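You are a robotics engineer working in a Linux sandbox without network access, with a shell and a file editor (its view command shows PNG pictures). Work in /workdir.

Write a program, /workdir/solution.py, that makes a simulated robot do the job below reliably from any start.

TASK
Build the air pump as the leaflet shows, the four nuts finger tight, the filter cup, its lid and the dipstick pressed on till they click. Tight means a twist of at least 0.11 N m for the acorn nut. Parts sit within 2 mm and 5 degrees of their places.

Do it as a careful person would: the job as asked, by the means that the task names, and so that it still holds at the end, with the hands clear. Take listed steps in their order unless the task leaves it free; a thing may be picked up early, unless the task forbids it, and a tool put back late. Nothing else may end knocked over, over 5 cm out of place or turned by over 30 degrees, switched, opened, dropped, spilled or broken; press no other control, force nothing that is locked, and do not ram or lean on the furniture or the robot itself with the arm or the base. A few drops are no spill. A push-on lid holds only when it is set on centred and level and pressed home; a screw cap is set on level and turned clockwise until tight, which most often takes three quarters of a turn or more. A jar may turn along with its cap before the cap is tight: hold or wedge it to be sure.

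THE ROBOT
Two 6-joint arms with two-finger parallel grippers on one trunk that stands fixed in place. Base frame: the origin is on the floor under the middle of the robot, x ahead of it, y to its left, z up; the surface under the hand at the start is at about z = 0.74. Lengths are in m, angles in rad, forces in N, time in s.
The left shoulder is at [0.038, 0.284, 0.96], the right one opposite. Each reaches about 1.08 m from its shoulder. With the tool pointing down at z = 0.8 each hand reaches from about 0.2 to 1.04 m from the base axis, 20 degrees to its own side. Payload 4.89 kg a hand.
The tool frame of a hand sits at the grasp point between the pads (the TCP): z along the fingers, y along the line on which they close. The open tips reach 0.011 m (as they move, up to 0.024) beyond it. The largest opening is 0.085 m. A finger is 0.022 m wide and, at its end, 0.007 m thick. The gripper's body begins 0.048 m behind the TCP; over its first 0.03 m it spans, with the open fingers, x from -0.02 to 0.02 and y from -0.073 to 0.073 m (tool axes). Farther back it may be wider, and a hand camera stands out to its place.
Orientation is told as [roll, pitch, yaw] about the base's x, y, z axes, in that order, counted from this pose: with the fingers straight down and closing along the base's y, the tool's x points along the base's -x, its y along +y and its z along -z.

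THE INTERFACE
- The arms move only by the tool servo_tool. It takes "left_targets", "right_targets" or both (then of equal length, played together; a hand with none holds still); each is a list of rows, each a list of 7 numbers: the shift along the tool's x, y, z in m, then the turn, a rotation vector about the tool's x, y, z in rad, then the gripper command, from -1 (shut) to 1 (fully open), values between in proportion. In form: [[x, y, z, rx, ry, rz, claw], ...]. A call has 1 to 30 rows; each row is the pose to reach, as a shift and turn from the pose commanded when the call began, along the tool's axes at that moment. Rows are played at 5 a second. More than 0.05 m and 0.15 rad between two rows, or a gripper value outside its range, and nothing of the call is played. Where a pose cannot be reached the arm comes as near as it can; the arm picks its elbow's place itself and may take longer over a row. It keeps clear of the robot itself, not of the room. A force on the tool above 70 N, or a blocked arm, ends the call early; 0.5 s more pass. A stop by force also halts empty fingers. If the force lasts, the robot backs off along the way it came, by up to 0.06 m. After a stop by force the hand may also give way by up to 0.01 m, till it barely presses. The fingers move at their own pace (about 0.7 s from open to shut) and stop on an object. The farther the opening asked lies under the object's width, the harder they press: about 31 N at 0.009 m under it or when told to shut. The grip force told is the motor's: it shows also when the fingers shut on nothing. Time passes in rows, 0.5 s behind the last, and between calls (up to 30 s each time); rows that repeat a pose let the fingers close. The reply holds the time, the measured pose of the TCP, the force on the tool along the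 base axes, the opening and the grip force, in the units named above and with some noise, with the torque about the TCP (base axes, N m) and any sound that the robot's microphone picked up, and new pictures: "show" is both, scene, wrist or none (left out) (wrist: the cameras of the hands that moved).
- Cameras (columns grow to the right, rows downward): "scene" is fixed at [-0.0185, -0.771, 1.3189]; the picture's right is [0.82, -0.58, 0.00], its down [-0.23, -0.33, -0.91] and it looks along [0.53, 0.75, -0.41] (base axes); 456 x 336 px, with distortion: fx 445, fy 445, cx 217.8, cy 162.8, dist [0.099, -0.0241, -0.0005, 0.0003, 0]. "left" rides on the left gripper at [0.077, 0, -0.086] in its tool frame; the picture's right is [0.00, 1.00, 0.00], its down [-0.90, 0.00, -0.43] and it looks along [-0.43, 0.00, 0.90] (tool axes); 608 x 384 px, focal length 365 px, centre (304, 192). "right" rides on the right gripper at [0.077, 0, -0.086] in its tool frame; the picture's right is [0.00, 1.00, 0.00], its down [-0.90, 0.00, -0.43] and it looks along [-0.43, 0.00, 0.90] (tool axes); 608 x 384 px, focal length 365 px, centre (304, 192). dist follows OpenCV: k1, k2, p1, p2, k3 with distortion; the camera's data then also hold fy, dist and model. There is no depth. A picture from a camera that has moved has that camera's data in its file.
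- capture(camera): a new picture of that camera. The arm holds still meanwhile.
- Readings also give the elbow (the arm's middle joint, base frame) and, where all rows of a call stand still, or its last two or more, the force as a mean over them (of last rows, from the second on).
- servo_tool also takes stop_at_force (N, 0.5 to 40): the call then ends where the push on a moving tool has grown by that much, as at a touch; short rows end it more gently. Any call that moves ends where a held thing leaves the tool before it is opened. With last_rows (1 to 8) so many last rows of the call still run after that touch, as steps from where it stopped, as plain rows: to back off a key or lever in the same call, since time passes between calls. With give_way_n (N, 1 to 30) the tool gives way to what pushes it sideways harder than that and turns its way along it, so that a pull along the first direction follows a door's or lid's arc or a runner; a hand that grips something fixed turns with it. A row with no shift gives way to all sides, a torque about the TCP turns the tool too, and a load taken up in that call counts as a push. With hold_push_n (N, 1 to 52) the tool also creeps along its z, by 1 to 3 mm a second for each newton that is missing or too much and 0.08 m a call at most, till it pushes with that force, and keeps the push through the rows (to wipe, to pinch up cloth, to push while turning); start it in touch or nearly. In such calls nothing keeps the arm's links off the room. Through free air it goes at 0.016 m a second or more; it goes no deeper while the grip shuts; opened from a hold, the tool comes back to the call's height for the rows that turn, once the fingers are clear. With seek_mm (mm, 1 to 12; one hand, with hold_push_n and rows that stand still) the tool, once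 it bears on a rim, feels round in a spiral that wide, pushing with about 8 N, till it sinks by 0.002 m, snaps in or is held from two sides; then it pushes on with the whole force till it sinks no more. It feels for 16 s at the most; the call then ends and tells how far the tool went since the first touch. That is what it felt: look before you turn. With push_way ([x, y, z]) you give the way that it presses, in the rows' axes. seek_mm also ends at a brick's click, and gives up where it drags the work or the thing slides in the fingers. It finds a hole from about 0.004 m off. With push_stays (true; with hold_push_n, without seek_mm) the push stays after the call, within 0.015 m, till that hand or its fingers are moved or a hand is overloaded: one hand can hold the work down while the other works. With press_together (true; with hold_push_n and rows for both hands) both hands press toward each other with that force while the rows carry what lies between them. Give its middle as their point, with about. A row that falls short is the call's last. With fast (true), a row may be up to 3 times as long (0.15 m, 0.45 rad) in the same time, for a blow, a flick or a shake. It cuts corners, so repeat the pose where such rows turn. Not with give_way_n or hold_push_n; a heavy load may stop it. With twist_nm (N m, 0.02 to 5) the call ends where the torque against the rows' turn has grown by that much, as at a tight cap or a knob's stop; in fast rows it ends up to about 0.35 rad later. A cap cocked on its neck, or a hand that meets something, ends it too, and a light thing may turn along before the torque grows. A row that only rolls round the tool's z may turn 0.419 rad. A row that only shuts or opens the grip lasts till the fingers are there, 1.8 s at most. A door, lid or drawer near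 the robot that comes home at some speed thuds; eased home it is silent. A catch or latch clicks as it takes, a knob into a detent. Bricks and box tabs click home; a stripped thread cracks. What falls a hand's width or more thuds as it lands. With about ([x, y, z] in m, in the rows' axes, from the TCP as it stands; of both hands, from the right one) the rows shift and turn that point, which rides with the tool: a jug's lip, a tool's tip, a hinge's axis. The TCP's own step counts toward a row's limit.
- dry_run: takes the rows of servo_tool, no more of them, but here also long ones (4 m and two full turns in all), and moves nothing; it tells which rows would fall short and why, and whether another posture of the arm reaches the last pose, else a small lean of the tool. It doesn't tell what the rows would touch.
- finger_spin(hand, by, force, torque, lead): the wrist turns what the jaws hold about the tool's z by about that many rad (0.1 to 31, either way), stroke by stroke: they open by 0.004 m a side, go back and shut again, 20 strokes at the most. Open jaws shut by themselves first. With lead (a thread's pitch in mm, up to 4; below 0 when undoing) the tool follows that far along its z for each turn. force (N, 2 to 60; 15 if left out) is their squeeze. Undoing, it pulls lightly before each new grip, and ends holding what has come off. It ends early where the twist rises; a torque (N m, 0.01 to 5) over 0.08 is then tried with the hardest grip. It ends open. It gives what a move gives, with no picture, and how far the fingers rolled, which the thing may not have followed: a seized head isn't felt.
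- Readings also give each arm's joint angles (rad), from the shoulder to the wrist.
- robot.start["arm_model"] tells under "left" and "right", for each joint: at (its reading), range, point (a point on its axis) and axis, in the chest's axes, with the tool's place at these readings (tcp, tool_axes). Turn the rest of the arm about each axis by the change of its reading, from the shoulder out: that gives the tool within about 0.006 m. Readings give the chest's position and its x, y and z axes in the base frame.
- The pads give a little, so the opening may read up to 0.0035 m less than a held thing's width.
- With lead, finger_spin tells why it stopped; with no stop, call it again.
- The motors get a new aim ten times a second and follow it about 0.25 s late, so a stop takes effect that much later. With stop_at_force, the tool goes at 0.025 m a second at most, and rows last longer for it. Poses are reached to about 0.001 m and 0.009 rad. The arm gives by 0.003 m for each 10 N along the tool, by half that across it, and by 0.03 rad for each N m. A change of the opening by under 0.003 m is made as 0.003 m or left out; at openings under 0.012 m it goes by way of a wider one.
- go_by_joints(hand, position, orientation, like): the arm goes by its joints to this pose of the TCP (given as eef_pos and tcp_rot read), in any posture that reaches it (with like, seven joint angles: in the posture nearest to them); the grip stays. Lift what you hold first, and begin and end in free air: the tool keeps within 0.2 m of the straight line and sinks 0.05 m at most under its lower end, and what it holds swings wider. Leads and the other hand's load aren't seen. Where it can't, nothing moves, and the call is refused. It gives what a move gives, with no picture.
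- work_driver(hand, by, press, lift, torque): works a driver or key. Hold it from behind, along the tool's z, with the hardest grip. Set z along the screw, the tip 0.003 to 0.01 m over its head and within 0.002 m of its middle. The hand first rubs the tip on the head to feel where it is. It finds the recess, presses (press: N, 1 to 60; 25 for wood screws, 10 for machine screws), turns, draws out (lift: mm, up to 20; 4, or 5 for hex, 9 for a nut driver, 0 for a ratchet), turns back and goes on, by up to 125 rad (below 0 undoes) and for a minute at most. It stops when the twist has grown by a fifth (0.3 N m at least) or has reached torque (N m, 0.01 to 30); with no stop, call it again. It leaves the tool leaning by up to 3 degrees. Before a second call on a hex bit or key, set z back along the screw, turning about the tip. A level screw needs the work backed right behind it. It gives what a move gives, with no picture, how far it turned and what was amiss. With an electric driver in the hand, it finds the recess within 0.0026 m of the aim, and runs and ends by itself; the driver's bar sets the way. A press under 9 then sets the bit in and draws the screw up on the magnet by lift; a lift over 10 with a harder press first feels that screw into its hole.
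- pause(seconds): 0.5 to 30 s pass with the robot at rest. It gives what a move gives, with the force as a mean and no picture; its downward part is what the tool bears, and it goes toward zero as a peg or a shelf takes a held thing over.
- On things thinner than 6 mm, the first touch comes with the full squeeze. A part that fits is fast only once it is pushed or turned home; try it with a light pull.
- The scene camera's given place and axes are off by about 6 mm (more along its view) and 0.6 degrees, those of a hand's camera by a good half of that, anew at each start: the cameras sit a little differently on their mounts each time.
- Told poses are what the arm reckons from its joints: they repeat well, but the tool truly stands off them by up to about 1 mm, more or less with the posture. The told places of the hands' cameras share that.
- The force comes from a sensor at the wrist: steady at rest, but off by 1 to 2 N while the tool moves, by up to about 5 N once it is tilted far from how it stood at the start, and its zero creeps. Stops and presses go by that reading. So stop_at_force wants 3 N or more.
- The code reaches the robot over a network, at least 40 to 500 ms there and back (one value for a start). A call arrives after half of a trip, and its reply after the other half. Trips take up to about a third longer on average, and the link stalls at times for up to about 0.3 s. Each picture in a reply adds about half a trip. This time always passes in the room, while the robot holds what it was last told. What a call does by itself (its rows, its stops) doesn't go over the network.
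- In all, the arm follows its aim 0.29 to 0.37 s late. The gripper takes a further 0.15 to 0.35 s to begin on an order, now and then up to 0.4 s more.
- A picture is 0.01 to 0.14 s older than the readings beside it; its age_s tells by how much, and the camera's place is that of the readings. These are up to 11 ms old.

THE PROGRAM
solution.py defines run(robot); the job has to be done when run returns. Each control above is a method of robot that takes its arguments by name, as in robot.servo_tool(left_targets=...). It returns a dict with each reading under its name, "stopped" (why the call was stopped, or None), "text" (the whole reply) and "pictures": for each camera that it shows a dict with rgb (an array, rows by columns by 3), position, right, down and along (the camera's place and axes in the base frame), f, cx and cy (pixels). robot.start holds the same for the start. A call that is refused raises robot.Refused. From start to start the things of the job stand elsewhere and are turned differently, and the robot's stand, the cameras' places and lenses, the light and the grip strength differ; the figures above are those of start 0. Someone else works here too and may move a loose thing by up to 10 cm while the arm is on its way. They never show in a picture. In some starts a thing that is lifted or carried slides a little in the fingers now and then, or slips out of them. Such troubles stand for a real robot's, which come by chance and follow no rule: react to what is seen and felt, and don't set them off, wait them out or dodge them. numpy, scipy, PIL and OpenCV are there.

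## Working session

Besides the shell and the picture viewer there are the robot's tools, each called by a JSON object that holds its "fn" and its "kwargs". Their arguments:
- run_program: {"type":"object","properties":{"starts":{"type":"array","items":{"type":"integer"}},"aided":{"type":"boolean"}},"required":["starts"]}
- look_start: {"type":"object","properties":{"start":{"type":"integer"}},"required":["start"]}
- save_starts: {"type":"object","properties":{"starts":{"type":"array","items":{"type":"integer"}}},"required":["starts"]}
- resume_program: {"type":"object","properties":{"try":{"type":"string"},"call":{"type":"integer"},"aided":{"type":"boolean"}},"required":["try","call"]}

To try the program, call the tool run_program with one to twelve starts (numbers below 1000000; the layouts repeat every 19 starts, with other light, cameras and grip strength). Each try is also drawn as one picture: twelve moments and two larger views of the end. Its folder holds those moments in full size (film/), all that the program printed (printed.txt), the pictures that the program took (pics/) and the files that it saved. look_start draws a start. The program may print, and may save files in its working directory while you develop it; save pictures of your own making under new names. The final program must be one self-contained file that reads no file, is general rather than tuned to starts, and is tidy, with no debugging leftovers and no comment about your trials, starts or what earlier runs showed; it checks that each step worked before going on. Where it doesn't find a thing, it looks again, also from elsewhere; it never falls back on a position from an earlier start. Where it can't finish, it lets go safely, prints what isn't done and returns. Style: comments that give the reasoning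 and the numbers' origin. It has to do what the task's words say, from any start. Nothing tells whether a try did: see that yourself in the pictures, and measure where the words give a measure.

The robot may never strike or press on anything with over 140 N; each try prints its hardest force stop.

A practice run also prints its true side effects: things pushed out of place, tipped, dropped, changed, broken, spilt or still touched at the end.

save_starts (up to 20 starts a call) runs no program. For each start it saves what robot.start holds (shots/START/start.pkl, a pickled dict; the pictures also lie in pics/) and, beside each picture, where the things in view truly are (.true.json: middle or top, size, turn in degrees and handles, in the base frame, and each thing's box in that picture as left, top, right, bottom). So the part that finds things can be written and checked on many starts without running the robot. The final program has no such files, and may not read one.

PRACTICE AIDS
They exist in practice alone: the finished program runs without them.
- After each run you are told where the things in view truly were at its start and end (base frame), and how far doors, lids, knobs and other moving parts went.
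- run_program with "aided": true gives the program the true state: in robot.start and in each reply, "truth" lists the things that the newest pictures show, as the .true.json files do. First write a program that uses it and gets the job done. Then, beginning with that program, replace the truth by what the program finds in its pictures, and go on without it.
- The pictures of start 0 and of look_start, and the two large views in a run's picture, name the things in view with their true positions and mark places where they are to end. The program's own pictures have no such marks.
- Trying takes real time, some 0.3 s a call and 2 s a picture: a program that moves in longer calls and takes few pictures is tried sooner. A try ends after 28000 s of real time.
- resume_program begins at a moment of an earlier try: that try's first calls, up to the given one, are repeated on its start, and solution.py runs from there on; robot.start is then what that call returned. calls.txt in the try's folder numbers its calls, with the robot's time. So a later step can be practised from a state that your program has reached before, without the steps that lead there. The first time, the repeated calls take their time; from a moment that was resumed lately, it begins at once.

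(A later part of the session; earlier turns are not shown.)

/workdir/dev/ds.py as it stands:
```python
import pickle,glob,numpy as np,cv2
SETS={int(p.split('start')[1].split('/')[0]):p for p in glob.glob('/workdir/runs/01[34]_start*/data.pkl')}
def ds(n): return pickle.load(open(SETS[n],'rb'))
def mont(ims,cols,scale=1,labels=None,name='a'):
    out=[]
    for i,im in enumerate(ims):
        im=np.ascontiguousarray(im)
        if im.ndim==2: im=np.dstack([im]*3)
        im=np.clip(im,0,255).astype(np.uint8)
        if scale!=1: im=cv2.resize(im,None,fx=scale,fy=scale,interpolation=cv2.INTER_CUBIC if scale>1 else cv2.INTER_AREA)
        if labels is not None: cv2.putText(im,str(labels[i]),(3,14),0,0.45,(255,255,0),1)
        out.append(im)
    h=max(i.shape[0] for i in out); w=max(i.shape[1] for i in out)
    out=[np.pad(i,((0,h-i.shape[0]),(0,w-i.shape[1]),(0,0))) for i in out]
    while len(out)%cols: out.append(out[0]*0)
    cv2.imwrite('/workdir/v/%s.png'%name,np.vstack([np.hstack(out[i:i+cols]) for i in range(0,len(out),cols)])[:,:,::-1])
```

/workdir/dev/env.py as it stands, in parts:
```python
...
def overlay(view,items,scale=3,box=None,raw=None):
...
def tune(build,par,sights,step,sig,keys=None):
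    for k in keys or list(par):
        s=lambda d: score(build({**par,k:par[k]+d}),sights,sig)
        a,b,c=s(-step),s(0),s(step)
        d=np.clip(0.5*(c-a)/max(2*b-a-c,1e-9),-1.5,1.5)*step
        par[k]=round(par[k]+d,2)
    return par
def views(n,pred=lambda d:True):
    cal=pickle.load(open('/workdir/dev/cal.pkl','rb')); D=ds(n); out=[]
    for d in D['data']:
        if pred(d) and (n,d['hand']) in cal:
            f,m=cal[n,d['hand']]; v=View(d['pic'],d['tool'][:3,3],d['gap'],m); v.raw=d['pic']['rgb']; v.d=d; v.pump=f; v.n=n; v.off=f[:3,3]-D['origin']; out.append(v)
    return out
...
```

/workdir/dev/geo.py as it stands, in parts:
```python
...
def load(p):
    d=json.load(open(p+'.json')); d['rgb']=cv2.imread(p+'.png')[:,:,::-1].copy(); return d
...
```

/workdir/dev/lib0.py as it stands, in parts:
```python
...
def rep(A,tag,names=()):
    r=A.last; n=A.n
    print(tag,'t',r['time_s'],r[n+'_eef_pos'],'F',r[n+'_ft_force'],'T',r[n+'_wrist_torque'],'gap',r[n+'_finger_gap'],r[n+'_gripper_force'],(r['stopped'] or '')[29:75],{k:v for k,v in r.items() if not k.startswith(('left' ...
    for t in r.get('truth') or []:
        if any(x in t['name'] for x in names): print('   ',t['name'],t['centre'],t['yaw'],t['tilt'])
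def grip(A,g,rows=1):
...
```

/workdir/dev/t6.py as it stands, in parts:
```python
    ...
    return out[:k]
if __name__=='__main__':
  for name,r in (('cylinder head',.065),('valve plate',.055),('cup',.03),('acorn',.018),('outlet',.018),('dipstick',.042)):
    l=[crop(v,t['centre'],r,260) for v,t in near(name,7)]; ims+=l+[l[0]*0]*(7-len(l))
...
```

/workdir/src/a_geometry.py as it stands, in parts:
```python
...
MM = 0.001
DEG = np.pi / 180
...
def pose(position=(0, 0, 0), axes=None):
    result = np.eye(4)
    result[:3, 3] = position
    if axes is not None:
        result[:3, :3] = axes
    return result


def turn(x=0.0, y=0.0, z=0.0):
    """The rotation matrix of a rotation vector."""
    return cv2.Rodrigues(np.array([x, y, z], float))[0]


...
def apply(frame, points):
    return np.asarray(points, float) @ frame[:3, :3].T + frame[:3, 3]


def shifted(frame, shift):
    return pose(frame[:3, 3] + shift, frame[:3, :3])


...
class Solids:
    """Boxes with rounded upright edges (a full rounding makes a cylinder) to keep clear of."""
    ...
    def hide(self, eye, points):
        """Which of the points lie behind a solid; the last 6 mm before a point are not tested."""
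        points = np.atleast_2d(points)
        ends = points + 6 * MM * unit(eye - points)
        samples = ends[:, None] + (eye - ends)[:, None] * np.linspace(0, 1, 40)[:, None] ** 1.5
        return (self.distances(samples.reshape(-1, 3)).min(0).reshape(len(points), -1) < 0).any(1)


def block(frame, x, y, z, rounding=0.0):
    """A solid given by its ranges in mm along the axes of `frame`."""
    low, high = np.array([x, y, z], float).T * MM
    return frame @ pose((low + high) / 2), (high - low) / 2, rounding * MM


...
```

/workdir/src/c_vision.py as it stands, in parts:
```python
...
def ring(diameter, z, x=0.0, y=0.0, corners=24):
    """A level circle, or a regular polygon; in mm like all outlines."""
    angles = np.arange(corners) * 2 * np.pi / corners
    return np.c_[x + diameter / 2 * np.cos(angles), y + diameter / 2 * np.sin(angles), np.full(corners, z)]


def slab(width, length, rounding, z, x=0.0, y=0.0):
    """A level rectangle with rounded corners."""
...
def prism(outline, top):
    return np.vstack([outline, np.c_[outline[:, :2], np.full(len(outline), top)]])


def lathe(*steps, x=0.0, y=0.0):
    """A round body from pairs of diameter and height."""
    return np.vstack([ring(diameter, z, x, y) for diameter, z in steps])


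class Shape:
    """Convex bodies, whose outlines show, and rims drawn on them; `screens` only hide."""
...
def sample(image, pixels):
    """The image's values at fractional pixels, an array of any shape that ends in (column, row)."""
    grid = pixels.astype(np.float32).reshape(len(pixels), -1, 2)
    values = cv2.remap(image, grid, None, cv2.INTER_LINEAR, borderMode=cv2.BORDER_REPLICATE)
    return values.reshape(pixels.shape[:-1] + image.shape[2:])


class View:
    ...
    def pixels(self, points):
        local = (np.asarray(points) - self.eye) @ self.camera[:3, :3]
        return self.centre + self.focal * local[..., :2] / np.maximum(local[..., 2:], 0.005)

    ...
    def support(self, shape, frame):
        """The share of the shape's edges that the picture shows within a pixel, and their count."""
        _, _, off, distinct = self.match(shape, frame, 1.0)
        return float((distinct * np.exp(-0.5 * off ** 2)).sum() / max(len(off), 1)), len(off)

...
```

View /workdir/v/a.png

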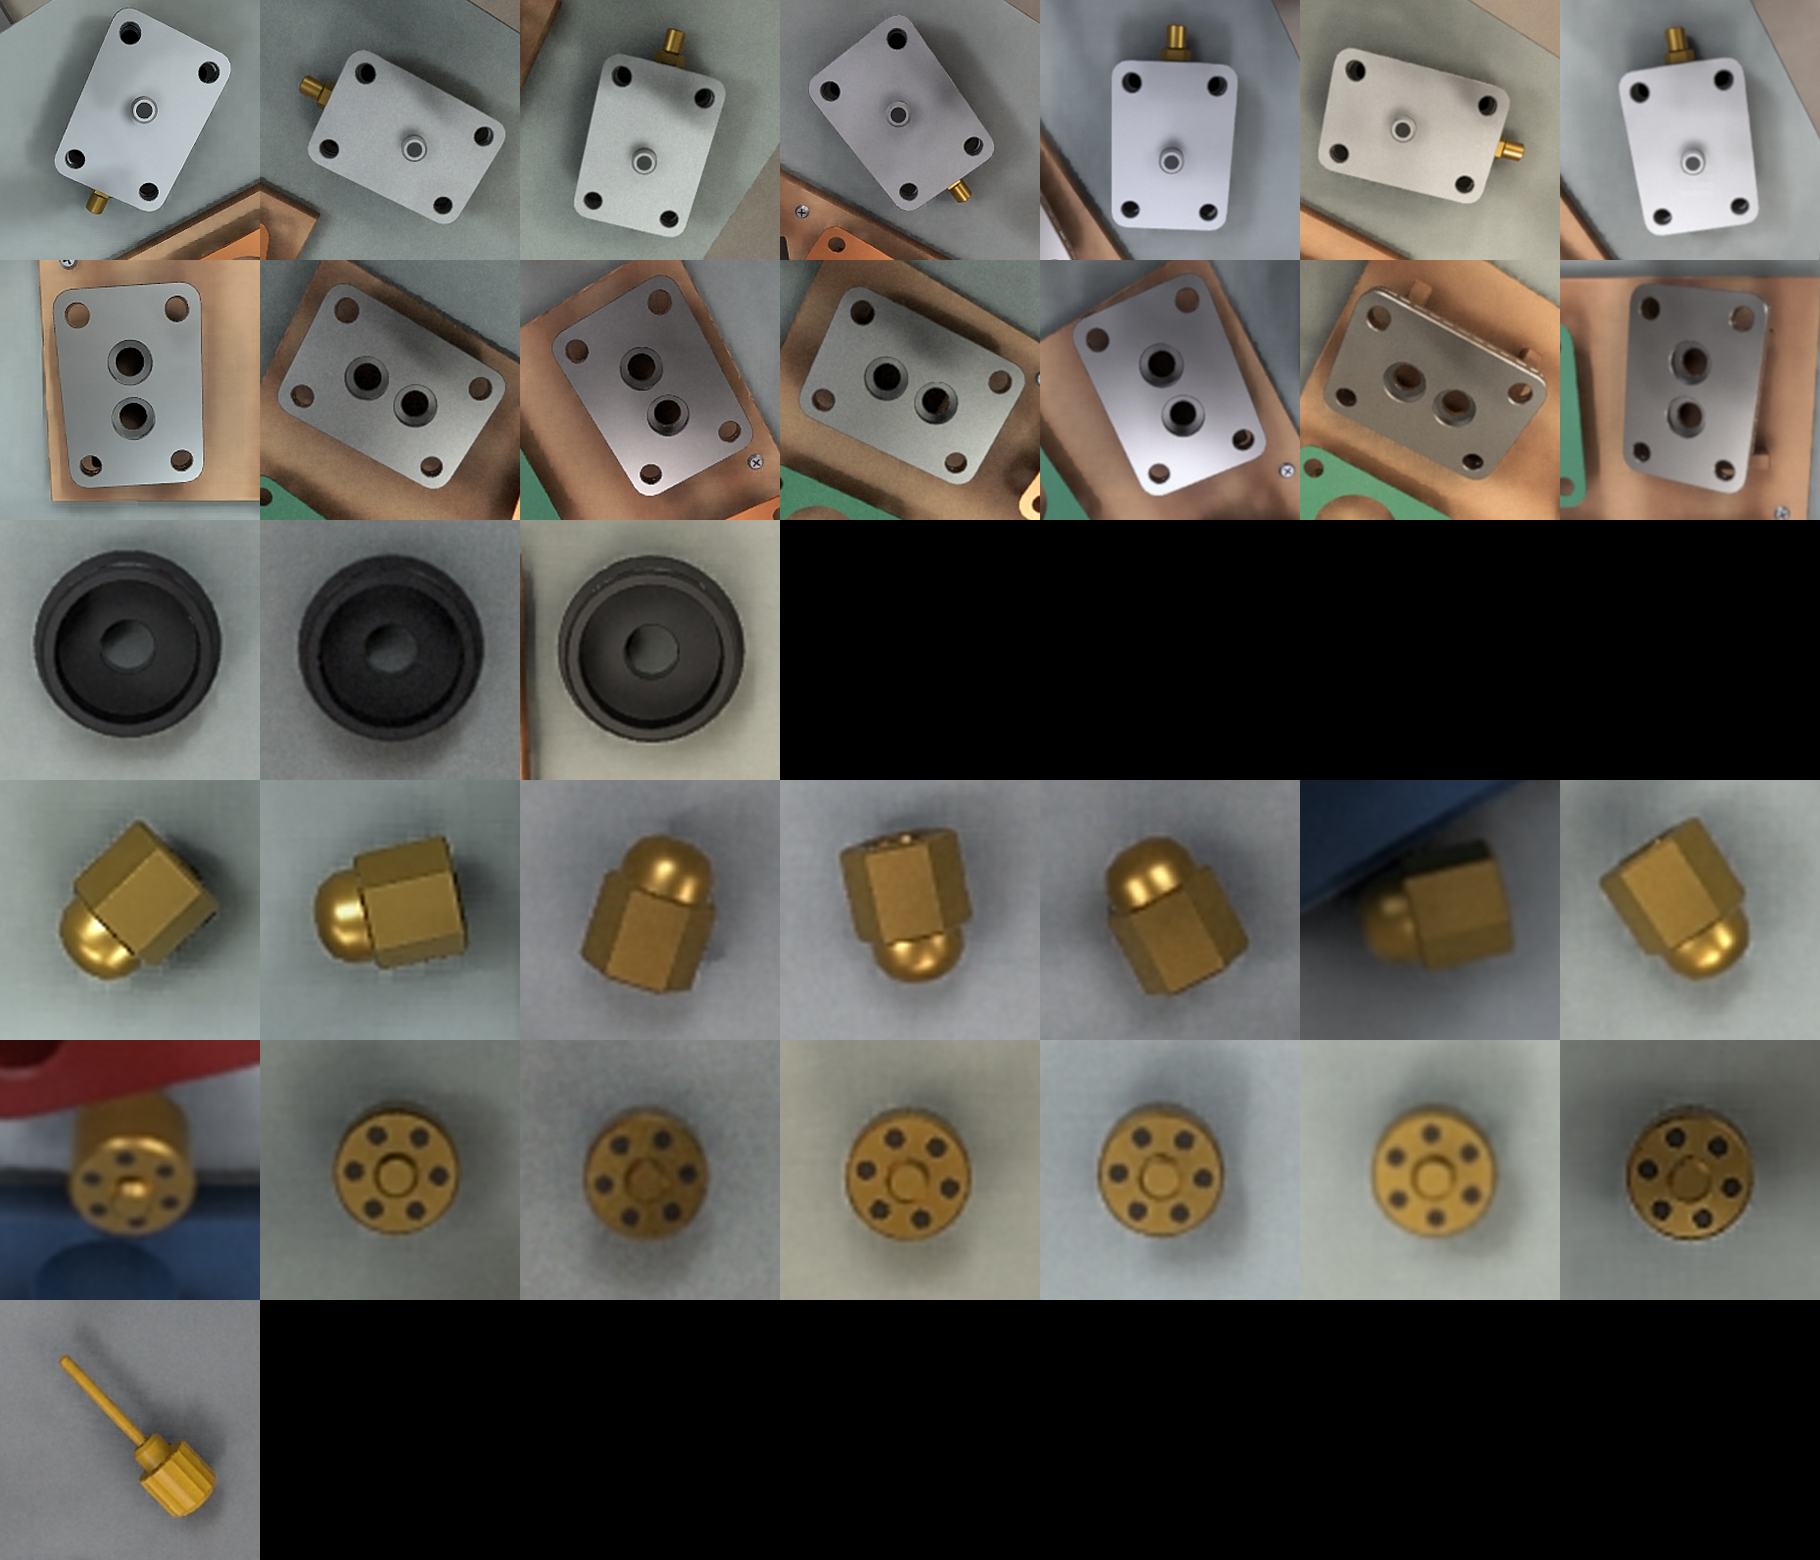

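```bash
cd /workdir/dev && cat > t7.py <<'E'
from env import *
V=[v for n in SETS for v in views(n)]
def G(p): return type('g',(),p)
def holes(g,z): return [ring(g.hd,z,a*g.hx,b*g.hy) for a in(1,-1) for b in(1,-1)]
def along_y(body,z): return body[:,[0,2,1]]*(1,-1,1)+(0,0,z)
base=dict(w=58,l=82,r=8,hd=9.2,hx=19.6,hy=31.1)
def plate(p):
    g=G(p); inner=[ring(g.d,g.t,0,y) for y in ((g.o,-g.o) if 'o' in p else (0,))]
    return Shape([prism(slab(g.w,g.l,g.r,0),g.t)],holes(g,g.t)+inner+([slab(g.w,g.l,g.r,g.t)] if g.t>5 else [])+([ring(g.d2,g.t)] if 'd2' in p else []))
def head(p):
    g=G(p); return Shape([prism(slab(g.w,g.l,g.r,0),g.t),lathe((g.sd,g.t),(g.sd,g.sz),y=g.sy),along_y(lathe((g.nd,g.n0),(g.nd,g.n1)),g.nz),along_y(lathe((g.hexd,41),(g.hexd,g.n0)),g.nz)],holes(g,g.t)+[slab(g.w,g.l,g.r,g.t),ring(g.bore,g.sz,0,g.sy)])
def valve(p):
    g=G(p); return Shape([lathe((g.d,0),(g.d,g.h))],[ring(g.d,g.h),ring(g.nd,g.nh)])
def nut(p):
    g=G(p); a,b=ring(g.ac,0,corners=6),ring(g.ac,g.h,corners=6)
    dome=lathe((g.dd,g.h),*[(g.dd*np.cos(t),g.top-g.dd/2+g.dd/2*np.sin(t)) for t in np.linspace(0,1.4,5)])
    return Shape([np.vstack([a,b]),dome],[np.array([a[i-1],a[i],b[i],b[i-1]]) for i in (0,2,4)])
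def cup(p):
    g=G(p); return Shape([lathe((g.d0,0),(g.d0,g.h0)),lathe((g.d1,g.h0),(g.d1,g.h1))],[ring(g.di,g.h1)])
def elem(p):
    g=G(p); return Shape([lathe((g.d,0),(g.d,g.h))],[ring(g.d,g.h),ring(g.di,g.h)])
def lid(p):
    g=G(p); return Shape([lathe((g.d,0),(g.d,g.h-1),(g.dt,g.h))],[ring(g.dt,g.h)])
def dip(p):
    g=G(p); return Shape([lathe((g.rd,0),(g.rd,g.z1)),lathe((g.cd,g.z1),(g.cd,g.z2)),lathe((g.kd,g.z2),(g.kd,g.z3))])
def washer(p):
    g=G(p); return Shape([lathe((g.d,0),(g.d,g.h))],[ring(g.di,g.h)])
def up(h): return lambda t: pose(np.array(t['centre'])-(0,0,h*MM/2),turn(z=(t['yaw']+90)*DEG))
def lying(L,dyaw): return lambda t: pose(t['centre'],turn(z=(t['yaw']+dyaw)*DEG)@turn(y=90*DEG)@turn(z=90*DEG))@pose((0,0,-L*MM/2))
K={'base gasket':(plate,dict(base,t=1.5,d=40),up(1.5)),'copper gasket':(plate,dict(base,t=2,d=41),up(2)),'head gasket':(plate,dict(base,t=1.5,d=19.4,o=11.7),up(1.5)),
 'valve plate':(plate,dict(base,t=8,d=18,o=11.7),up(8)),'finned cylinder':(plate,dict(base,t=60,d=37,d2=44.4),up(60)),
 'cylinder head':(head,dict(base,t=26,sd=12,sz=33,sy=4,nd=8,n0=47,n1=58,nz=13,hexd=14,bore=7),lambda t:up(33)(t)@pose((0,.0085,0))),
 'outlet valve':(valve,dict(d=16.8,h=13.5,nd=5.5,nh=16),up(16)),'intake valve':(valve,dict(d=16.8,h=13.5,nd=5.5,nh=16),up(16)),
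 'acorn nut':(nut,dict(ac=16,h=13,dd=13.6,top=20),lying(20,-90)),'filter cup':(cup,dict(d0=43,h0=10,d1=38.5,h1=19,di=33.5),up(19)),
 'filter element':(elem,dict(d=30,h=23,di=13.5),up(23)),'filter lid':(lid,dict(d=45,h=29,dt=43),up(29)),
 'oil dipstick':(dip,dict(rd=4.4,z1=42,cd=12.5,z2=49.5,kd=21.5,z3=69.5),lying(69.5,180)),'stud washer':(washer,dict(d=17,h=1.6,di=8.8),up(1.6))}
def things():
    out={}
    for v in V:
        for t in v.d['truth']:
            key=(v.n,t['name'],tuple(np.round(np.array(t['centre'][:2])/.004).astype(int)))
            for k in out:
                if k[:2]==key[:2] and np.linalg.norm(np.subtract(out[k]['centre'],t['centre']))<.004: key=k
            out.setdefault(key,t)
    return out
def seen(n,t,dmax=.45):
    out=[]
    for v in V:
        if v.n!=n: continue
        px=v.pixels(t['centre']); S=Solids([block(v.pump,(-50,70),(-58,58),(0,100)),block(v.pump,(-30,30),(-42,42),(0,197))])
        if (np.abs(px-(304,140))<(260,110)).all() and np.linalg.norm(v.eye-t['centre'])<dmax and not S.hide(v.eye,t['centre'])[0]: out.append(v)
    return out
if __name__=='__main__':
    T=things(); print([t for t in T.values() if 'head' in t['name']][1])
    ims=[]; res={}
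    for name,(b,p,init) in K.items():
        L=[(k[0],t) for k,t in T.items() if k[1]==name][:12]; items=[]
        for n,t in L:
            vs=seen(n,t); hand=min(vs,key=lambda v:np.linalg.norm(v.eye-t['centre'])).d['hand'] if vs else 0
            vs=sorted([v for v in vs if v.d['hand']==hand],key=lambda v:np.linalg.norm(v.eye-t['centre']))[:3]
            if vs: items.append([vs,shifted(init(t),vs[0].off),t])
        isplate='gasket' in name or 'plate' in name
        play=(.005,.005,.003 if isplate else .0003,.1*isplate,.1*isplate,.1)
        for it,(step,sig) in enumerate([(.8,1.5),(.4,1),(.2,.8)]):
            S=b(p)
            for i in items: i[1]=fit(S,i[1],i[0],play)
            good=[i for i in items if i[0][0].support(S,i[1])[0]>.45]
            tune(b,p,[(v,i[1]) for i in good for v in i[0][:2]],step,sig,[k for k in p if not(k in 'th' and p[k]<3)])
        S=b(p); print(name,len(good),'/',len(items),{k:float(round(x,1)) for k,x in p.items()},np.round([i[0][0].support(S,i[1])[0] for i in items],2),flush=True)
        for i in good[:1]: ims.append(cv2.resize(overlay(i[0][0],[(S,i[1])],4,None,i[0][0].raw),(360,360),interpolation=cv2.INTER_AREA))
        res[name]=p
    mont(ims,5); pickle.dump(res,open('parts.pkl','wb'))
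E
python3 -c "
from ds import *
print(ds(5)['data'][0]['truth'][5])"; sed -i "s/t\['yaw'\]/t[YK]/g; s/^def G(p)/YK=[k for k in V[0].d['truth'][0] if 'turn' in k or 'yaw' in k][0]\ndef G(p)/" t7.py; time python3 t7.py
```

```text
{'name': 'intake valve', 'centre': [0.583, -0.113, 0.748], 'size': [0.017, 0.017, 0.016], 'yaw': -121.0, 'tilt': 0, 'foot_top_z': [0.74, 0.756]}
{'name': 'cylinder head', 'centre': [0.435, 0.224, 0.756], 'size': [0.099, 0.058, 0.033], 'yaw': -122.0, 'tilt': 0, 'foot_top_z': [0.74, 0.773]}
base gasket 8 / 8 {'w': 57.9, 'l': 81.8, 'r': 7.9, 'hd': 9.1, 'hx': 19.5, 'hy': 31.0, 't': 1.5, 'd': 40.2} [0.94 0.96 0.9  0.93 0.94 0.9  0.94 0.89]
copper gasket 8 / 8 {'w': 57.6, 'l': 81.8, 'r': 7.8, 'hd': 9.2, 'hx': 19.5, 'hy': 31.0, 't': 2.0, 'd': 41.2} [0.89 0.94 0.92 0.85 0.55 0.92 0.92 0.88]
head gasket 8 / 8 {'w': 58.1, 'l': 82.1, 'r': 8.0, 'hd': 8.8, 'hx': 19.4, 'hy': 30.9, 't': 1.5, 'd': 19.5, 'o': 11.6} [0.86 0.92 0.79 0.89 0.92 0.86 0.88 0.82]
valve plate 7 / 8 {'w': 57.5, 'l': 81.4, 'r': 7.6, 'hd': 9.5, 'hx': 19.5, 'hy': 31.0, 't': 8.1, 'd': 18.3, 'o': 11.5} [0.94 0.93 0.92 0.39 0.84 0.7  0.88 0.94]
finned cylinder 8 / 8 {'w': 58.0, 'l': 82.0, 'r': 7.8, 'hd': 9.2, 'hx': 19.5, 'hy': 31.0, 't': 60.2, 'd': 37.6, 'd2': 44.9} [0.88 0.92 0.92 0.9  0.89 0.93 0.83 0.92]
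cylinder head 8 / 8 {'w': 57.8, 'l': 81.8, 'r': 7.9, 'hd': 9.1, 'hx': 19.6, 'hy': 31.1, 't': 26.1, 'sd': 12.2, 'sz': 33.2, 'sy': 4.0, 'nd': 5.9, 'n0': 46.1, 'n1': 57.6, 'nz': 11.4, 'hexd': 13.9, 'bore': 6.8} [0.96 0.94 0.93 0.92 0.91 0.94 0.93 0.94]
outlet valve 8 / 8 {'d': 16.7, 'h': 13.7, 'nd': 4.0, 'nh': 16.5} [0.66 0.89 0.87 0.9  0.78 0.86 0.81 0.83]
intake valve 8 / 8 {'d': 16.7, 'h': 13.2, 'nd': 3.9, 'nh': 15.2} [0.89 0.83 0.87 0.81 0.8  0.92 0.87 0.82]
acorn nut 12 / 12 {'ac': 16.2, 'h': 12.5, 'dd': 12.9, 'top': 20.0} [0.65 0.84 0.8  0.86 0.85 0.89 0.82 0.88 0.85 0.8  0.84 0.76]
filter cup 4 / 4 {'d0': 42.8, 'h0': 9.9, 'd1': 38.7, 'h1': 18.0, 'di': 32.3} [0.82 0.83 0.78 0.82]
filter element 8 / 8 {'d': 29.9, 'h': 23.0, 'di': 13.5} [0.95 0.92 0.88 0.93 0.92 0.94 0.89 0.93]
filter lid 2 / 2 {'d': 44.6, 'h': 30.2, 'dt': 44.7} [0.8  0.92]
oil dipstick 1 / 1 {'rd': 3.5, 'z1': 40.9, 'cd': 10.6, 'z2': 49.0, 'kd': 20.3, 'z3': 69.3} [0.69]
stud washer 12 / 12 {'d': 16.2, 'h': 1.6, 'di': 9.1} [0.92 0.94 0.97 0.98 0.96 0.93 0.97 0.98 0.95 0.97 0.97 0.92]
real	0m50.684s
user	0m43.994s
sys	0m3.623s
```

View /workdir/v/a.png

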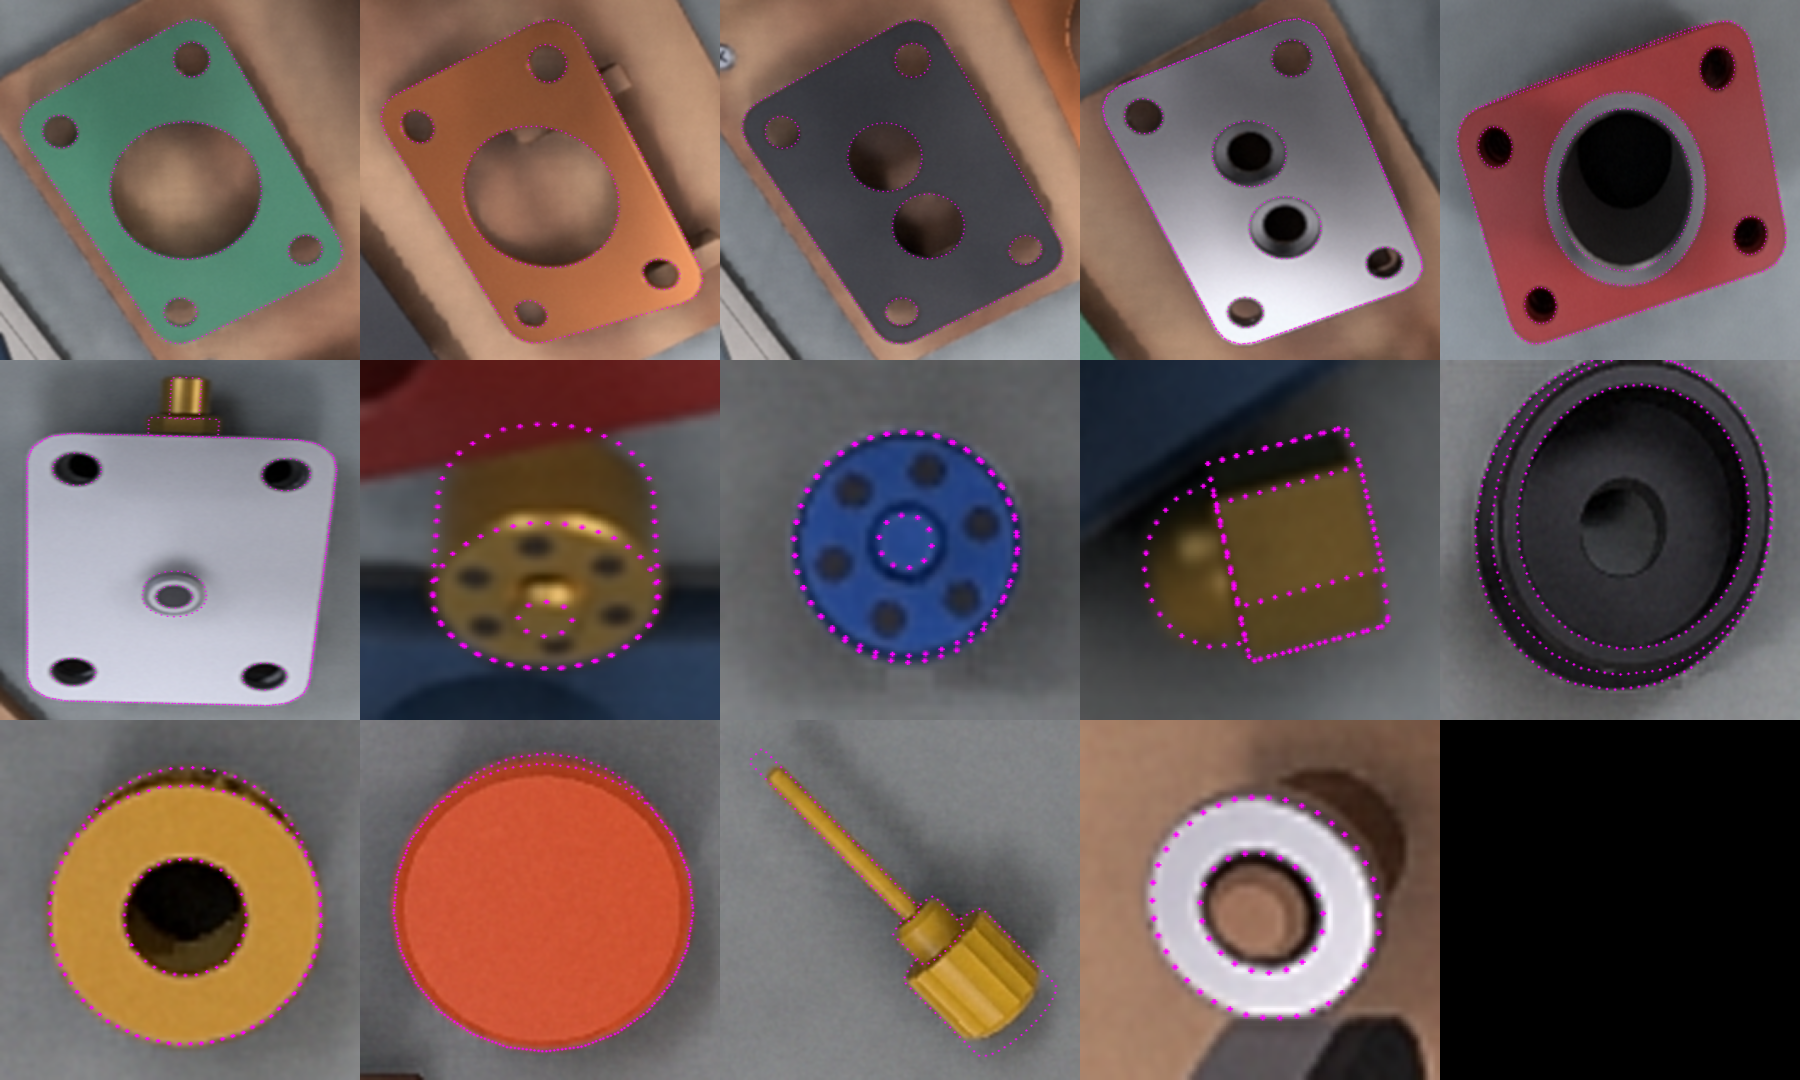

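```bash
cd /workdir/dev && cat > t8.py <<'E'
from t7 import *
T=things(); P=pickle.load(open('parts.pkl','rb'))
for name,(b,p,init) in K.items():
    L=[(k[0],t) for k,t in T.items() if k[1]==name]
    print(name,L[0][1]['size'],sorted({(t['tilt'],tuple(t['foot_top_z'])) for _,t in L}))
def balance(v):
    l=np.log(v.rgb[::4,::4].reshape(-1,3)+4); m=l.mean(1); c=l-m[:,None]
    ok=(np.abs(c).max(1)<.17)&(m>np.log(60)); return np.median(l[ok],0)
B={id(v):balance(v) for v in V}
for n in SETS:
    for h in ('left','right'):
        b=np.array([B[id(v)] for v in V if v.n==n and v.d['hand']==h]); print(n,h,np.exp(b.mean(1)).min().round(),np.exp(b.mean(1)).max().round(),(b-b.mean(1,keepdims=True)).mean(0),(b-b.mean(1,keepdims=True)).std(0))
def feats(v,px):
    c=sample(v.rgb,px[:,None])[:,0]/np.exp(B[id(v)]); hsv=cv2.cvtColor(c[None].astype(np.float32),cv2.COLOR_RGB2HSV)[0]; hsv[:,0]=(hsv[:,0]+60)%360-60; return hsv
spots={'base gasket':[(x,y,1.5) for x in(-10,0,10) for y in (-32,32)],'cup':0}
for name,(b,p,init) in list(K.items())+[('pump',(0,0,0)),('wood',(0,0,0)),('table',(0,0,0))]:
    H=[]
    if name in('pump','wood','table'):
        for v in V:
            pts=apply(v.pump,np.array({'pump':[(-62,y,6) for y in(-45,-30,30,45)],'wood':[(-8,y,11) for y in (160,200,250,330)]+[(30,y,9) for y in(-170,-220)],'table':[(100,y,0) for y in (-60,-100,0)]}[name])*MM); px=v.pixels(pts)
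            S=Solids([block(v.pump,(-50,70),(-58,58),(0,100)),block(v.pump,(-30,30),(-42,42),(0,197))])
            ok=(np.abs(px-(304,120))<(290,110)).all(1)&~S.hide(v.eye,pts)
            if ok.any(): H.append(feats(v,px[ok]))
    for k,t in T.items():
        if k[1]!=name: continue
        for v in seen(k[0],t):
            f=shifted(init(t),v.off); p=P[name]
            if 'w' in p: loc=[(x,y,p['t']) for x in(-9,0,9) for y in (-32,32)]+[(x,0,p['t']) for x in (-25.5,25.5)]
            else: loc={'acorn nut':[(x,y,z) for x in(-4,0,4) for y in(-3,3) for z in(3,9,15)],'oil dipstick':[(0,0,z) for z in (50,55,60)],'stud washer':ring(12.5,1.6,corners=6),'filter element':np.vstack([ring(22,23,corners=6),ring(22,10,corners=3)]),'filter cup':ring(25,15,corners=8),'filter lid':ring(25,20,corners=6)}.get(name,ring(9,9,corners=8))
            H.append(feats(v,v.pixels(apply(f,np.array(loc)*MM))))
    H=np.vstack(H); print('%-16s'%name,len(H),'H',np.percentile(H[:,0],[3,15,50,85,97]).round(),'S',np.percentile(H[:,1],[3,15,50,85,97]),'V',np.percentile(H[:,2],[3,15,50,85,97]))
E
time python3 t8.py
```

```text
base gasket [0.082, 0.058, 0.002] [(0, (0.761, 0.762))]
copper gasket [0.082, 0.058, 0.002] [(0, (0.761, 0.762)), (0, (0.761, 0.763)), (21, (0.749, 0.772))]
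head gasket [0.082, 0.058, 0.002] [(0, (0.761, 0.762)), (0, (0.761, 0.763))]
valve plate [0.082, 0.058, 0.008] [(0, (0.761, 0.769)), (21, (0.749, 0.778)), (21, (0.749, 0.779))]
finned cylinder [0.082, 0.058, 0.06] [(0, (0.74, 0.8))]
cylinder head [0.099, 0.058, 0.033] [(0, (0.74, 0.773))]
outlet valve [0.017, 0.017, 0.016] [(0, (0.74, 0.756))]
intake valve [0.017, 0.017, 0.016] [(0, (0.74, 0.756))]
acorn nut [0.016, 0.014, 0.02] [(90, (0.74, 0.754))]
filter cup [0.043, 0.043, 0.019] [(0, (0.74, 0.759))]
filter element [0.03, 0.03, 0.023] [(0, (0.74, 0.763))]
filter lid [0.045, 0.045, 0.029] [(0, (0.74, 0.769))]
oil dipstick [0.02, 0.02, 0.063] [(90, (0.74, 0.76))]
stud washer [0.017, 0.017, 0.002] [(0, (0.749, 0.751)), (0, (0.759, 0.761))]
6 left 120.0 166.0 [-0.02 -0.    0.02] [0.02 0.   0.02]
6 right 109.0 141.0 [-0.   -0.    0.01] [0.01 0.   0.01]
5 left 137.0 182.0 [-0.03  0.03  0.01] [0.01 0.   0.01]
5 right 148.0 179.0 [ 0.01  0.02 -0.03] [0.01 0.   0.01]
1 left 102.0 142.0 [ 0.    0.03 -0.03] [0.02 0.01 0.02]
1 right 103.0 131.0 [-0.    0.03 -0.02] [0.01 0.   0.01]
17 left 131.0 180.0 [ 0.06  0.03 -0.08] [0.02 0.   0.01]
17 right 138.0 176.0 [ 0.05  0.03 -0.08] [0.01 0.   0.01]
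8 left 122.0 158.0 [ 0.01  0.   -0.01] [0.02 0.   0.02]
8 right 103.0 145.0 [ 0.    0.01 -0.01] [0.02 0.   0.02]
3 left 131.0 168.0 [ 0.01  0.   -0.01] [0.02 0.   0.02]
3 right 134.0 178.0 [-0.02  0.01  0.01] [0.02 0.   0.01]
12 left 141.0 186.0 [ 0.03  0.01 -0.04] [0.02 0.   0.02]
12 right 138.0 164.0 [-0.01  0.02 -0.01] [0.02 0.   0.02]
11 left 106.0 138.0 [-0.02  0.02 -0.01] [0.01 0.01 0.01]
11 right 115.0 150.0 [ 0.    0.02 -0.03] [0.01 0.   0.01]
base gasket      384 H [147. 149. 150. 152. 155.] S [0.34 0.36 0.38 0.4  0.42] V [0.74 0.89 0.96 1.01 1.05]
copper gasket    216 H [20. 21. 22. 24. 26.] S [0.43 0.55 0.61 0.64 0.66] V [0.8  0.94 1.18 1.53 1.78]
head gasket      184 H [-49. 214. 254. 277. 293.] S [0.03 0.04 0.05 0.09 0.12] V [0.37 0.41 0.45 0.49 0.53]
valve plate      400 H [-48. -18.  12. 236. 283.] S [0.01 0.03 0.05 0.09 0.11] V [0.65 0.8  1.05 1.69 1.91]
finned cylinder  432 H [-2.  0.  1.  2.  3.] S [0.47 0.55 0.6  0.64 0.68] V [0.97 1.08 1.17 1.24 1.3 ]
cylinder head    192 H [-51. 210. 220. 253. 292.] S [0.02 0.03 0.08 0.12 0.14] V [0.87 1.07 1.27 1.47 1.66]
outlet valve     392 H [33. 35. 36. 39. 51.] S [0.32 0.54 0.6  0.65 0.69] V [0.49 0.68 0.84 1.23 1.62]
intake valve     312 H [216. 220. 221. 222. 223.] S [0.52 0.63 0.67 0.71 0.74] V [0.54 0.7  0.88 1.25 1.55]
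acorn nut        3258 H [34. 36. 38. 40. 48.] S [0.32 0.52 0.62 0.68 0.74] V [0.49 0.65 0.91 1.33 1.79]
filter cup       152 H [-52. -21. 240. 269. 295.] S [0.02 0.04 0.07 0.1  0.12] V [0.08 0.16 0.23 0.37 0.56]
filter element   360 H [34. 36. 37. 38. 40.] S [0.67 0.69 0.71 0.73 0.8 ] V [0.53 1.08 1.44 1.53 1.61]
filter lid       30 H [11. 11. 12. 13. 13.] S [0.68 0.71 0.76 0.78 0.79] V [1.44 1.49 1.58 1.6  1.61]
oil dipstick     15 H [39. 40. 41. 42. 42.] S [0.72 0.72 0.78 0.82 0.87] V [1.08 1.32 1.49 1.6  1.66]
stud washer      990 H [-49. -22. 249. 271. 291.] S [0.02 0.03 0.05 0.07 0.08] V [1.01 1.16 1.43 1.8  2.  ]
pump             188 H [212. 214. 216. 218. 222.] S [0.22 0.31 0.42 0.51 0.56] V [0.48 0.59 0.69 0.83 0.93]
wood             313 H [18. 22. 24. 25. 27.] S [0.1  0.35 0.39 0.43 0.46] V [0.85 1.04 1.23 1.33 1.44]
table            144 H [ 73. 194. 204. 214. 238.] S [0.02 0.03 0.06 0.09 0.12] V [0.54 0.89 1.06 1.15 1.24]
real	0m8.814s
user	0m3.954s
sys	0m3.569s
```

```bash
cd /workdir/dev && cat > t9.py <<'E'
from t7 import *
for k,t in things().items():
    if k[1] not in K: print(k[0],k[1],np.round((np.array(t['centre'])-ds(k[0])['origin'])/MM),t['size'],t['yaw'],t['tilt'])
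ims=[]
for n in (5,8,17):
    vs=[v for v in V if v.n==n and v.d['tag']=='survey']; ims+=[vs[i].raw for i in (3,5,7)]
mont(ims,3)
E
python3 t9.py
```

```text
6 pump leaflet [200. 220. 133.] [0.42, 0.193, 0.265] -89.0 0
6 gear leaflet [ 236. -220.  133.] [0.42, 0.193, 0.265] 90.0 0
```

View /workdir/v/a.png

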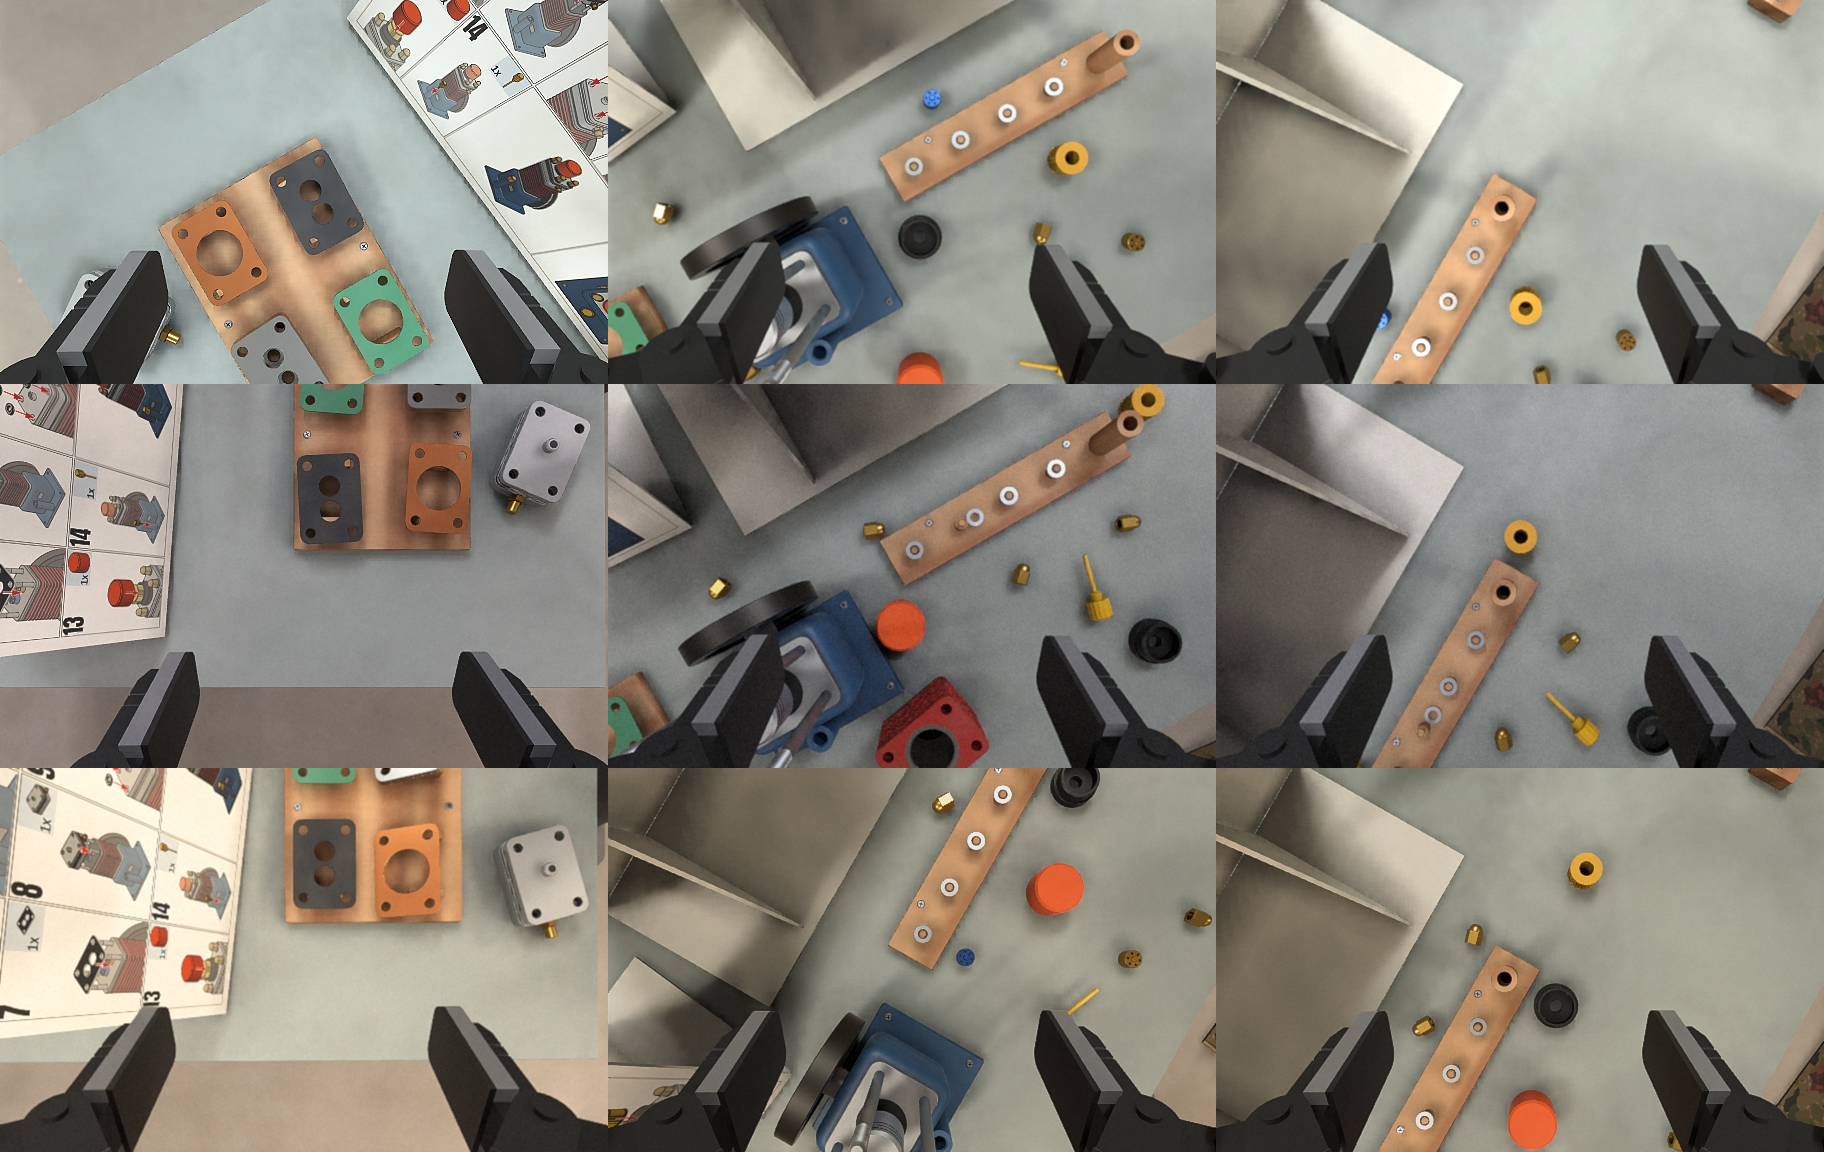

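```bash
cd /workdir && for r in 003 004 005 006 007; do echo == $r; wc -l runs/${r}_start0/printed.txt; done; sed -n '/^def run/,$p' runs/007_start0/solution.py | head -40; head -70 runs/007_start0/printed.txt | cut -c1-170
```

```text
== 003
10 runs/003_start0/printed.txt
== 004
14 runs/004_start0/printed.txt
== 005
12 runs/005_start0/printed.txt
== 006
104 runs/006_start0/printed.txt
== 007
16 runs/007_start0/printed.txt
def run(robot):
    L=Arm(robot,'left')
    R=ori(-90,0); p=np.array([0.5,0.3,0.95])
    L.move(p,R)
    out=[]
    def e(): 
        q,Q=L.meas(); return np.r_[(q-p)*1e3,Rot.from_matrix(Q@R.T).as_rotvec()*1e3]
    def line(tag,ax,vals):
        o=[]
        for v in vals:
            d=np.zeros(6); d[ax]=v*1e-3
            L.move(p+d[:3],Rot.from_rotvec(d[3:]).as_matrix()@R); o.append(e())
        print(tag,'cmd',np.array(vals)); o=np.array(o).T
        for k in range(6):
            if np.ptp(o[k])>(0.25 if k<3 else 1.5): print('   ',k,' '.join('%.1f'%x for x in o[k]))
    s=np.array([0,1,2,3,4,5,6,5,4,3,2,1,0,1,0,1,0,0])
    line('x',0,s*0.4); line('y',1,s*0.4); line('z',2,s*0.4); line('rx',3,s*2); line('rz',5,s*2)
x cmd [0.  0.4 0.8 1.2 1.6 2.  2.4 2.  1.6 1.2 0.8 0.4 0.  0.4 0.  0.4 0.  0. ]
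    0 -0.3 -0.3 1.3 1.2 1.2 2.0 2.6 2.6 1.9 1.1 1.1 1.1 -0.3 -0.2 -0.2 -0.2 -0.2 -0.2
    1 0.3 0.3 0.4 0.4 0.4 0.0 0.7 0.7 -0.1 0.5 0.4 0.4 0.3 0.3 0.3 0.3 0.3 0.3
    2 0.1 0.1 0.4 0.4 0.4 0.4 0.1 0.1 0.3 0.2 0.2 0.2 0.2 0.1 0.1 0.1 0.1 0.1
y cmd [0.  0.4 0.8 1.2 1.6 2.  2.4 2.  1.6 1.2 0.8 0.4 0.  0.4 0.  0.4 0.  0. ]
    0 -0.2 -0.2 0.0 0.1 0.1 0.4 -0.4 -0.4 0.5 -0.1 0.0 0.0 -0.2 -0.2 -0.2 -0.2 -0.2 -0.2
    1 0.3 0.3 1.7 1.3 1.3 2.2 2.9 2.8 2.1 1.2 1.2 1.2 0.2 0.3 0.3 0.3 0.3 0.3
    2 0.1 0.1 0.0 0.0 0.0 0.0 0.0 0.0 0.1 0.2 0.2 0.2 0.3 0.3 0.3 0.3 0.3 0.3
z cmd [0.  0.4 0.8 1.2 1.6 2.  2.4 2.  1.6 1.2 0.8 0.4 0.  0.4 0.  0.4 0.  0. ]
    0 -0.2 -0.2 -0.1 -0.1 0.1 0.1 0.2 0.2 0.0 0.0 0.0 0.1 0.1 0.1 0.1 0.1 0.1 0.1
    2 0.3 0.3 1.0 0.9 1.7 1.7 2.6 2.4 1.4 1.4 1.4 0.4 0.4 0.4 0.4 0.4 0.4 0.4
rx cmd [ 0  2  4  6  8 10 12 10  8  6  4  2  0  2  0  2  0  0]
    3 -2.0 -2.0 -2.0 5.0 5.0 5.0 5.0 5.0 5.0 5.0 5.0 5.0 -2.0 -2.0 -2.0 -2.0 -2.0 -2.0
    4 2.0 2.0 2.0 -3.0 -3.0 -3.0 -3.0 -3.0 -3.0 -3.0 -3.0 -3.0 2.0 2.0 2.0 2.0 2.0 2.0
rz cmd [ 0  2  4  6  8 10 12 10  8  6  4  2  0  2  0  2  0  0]
    5 1.8 1.8 1.8 1.8 1.8 10.8 10.8 10.8 10.8 10.8 1.8 1.8 1.8 1.8 1.8 1.8 1.8 1.8
```

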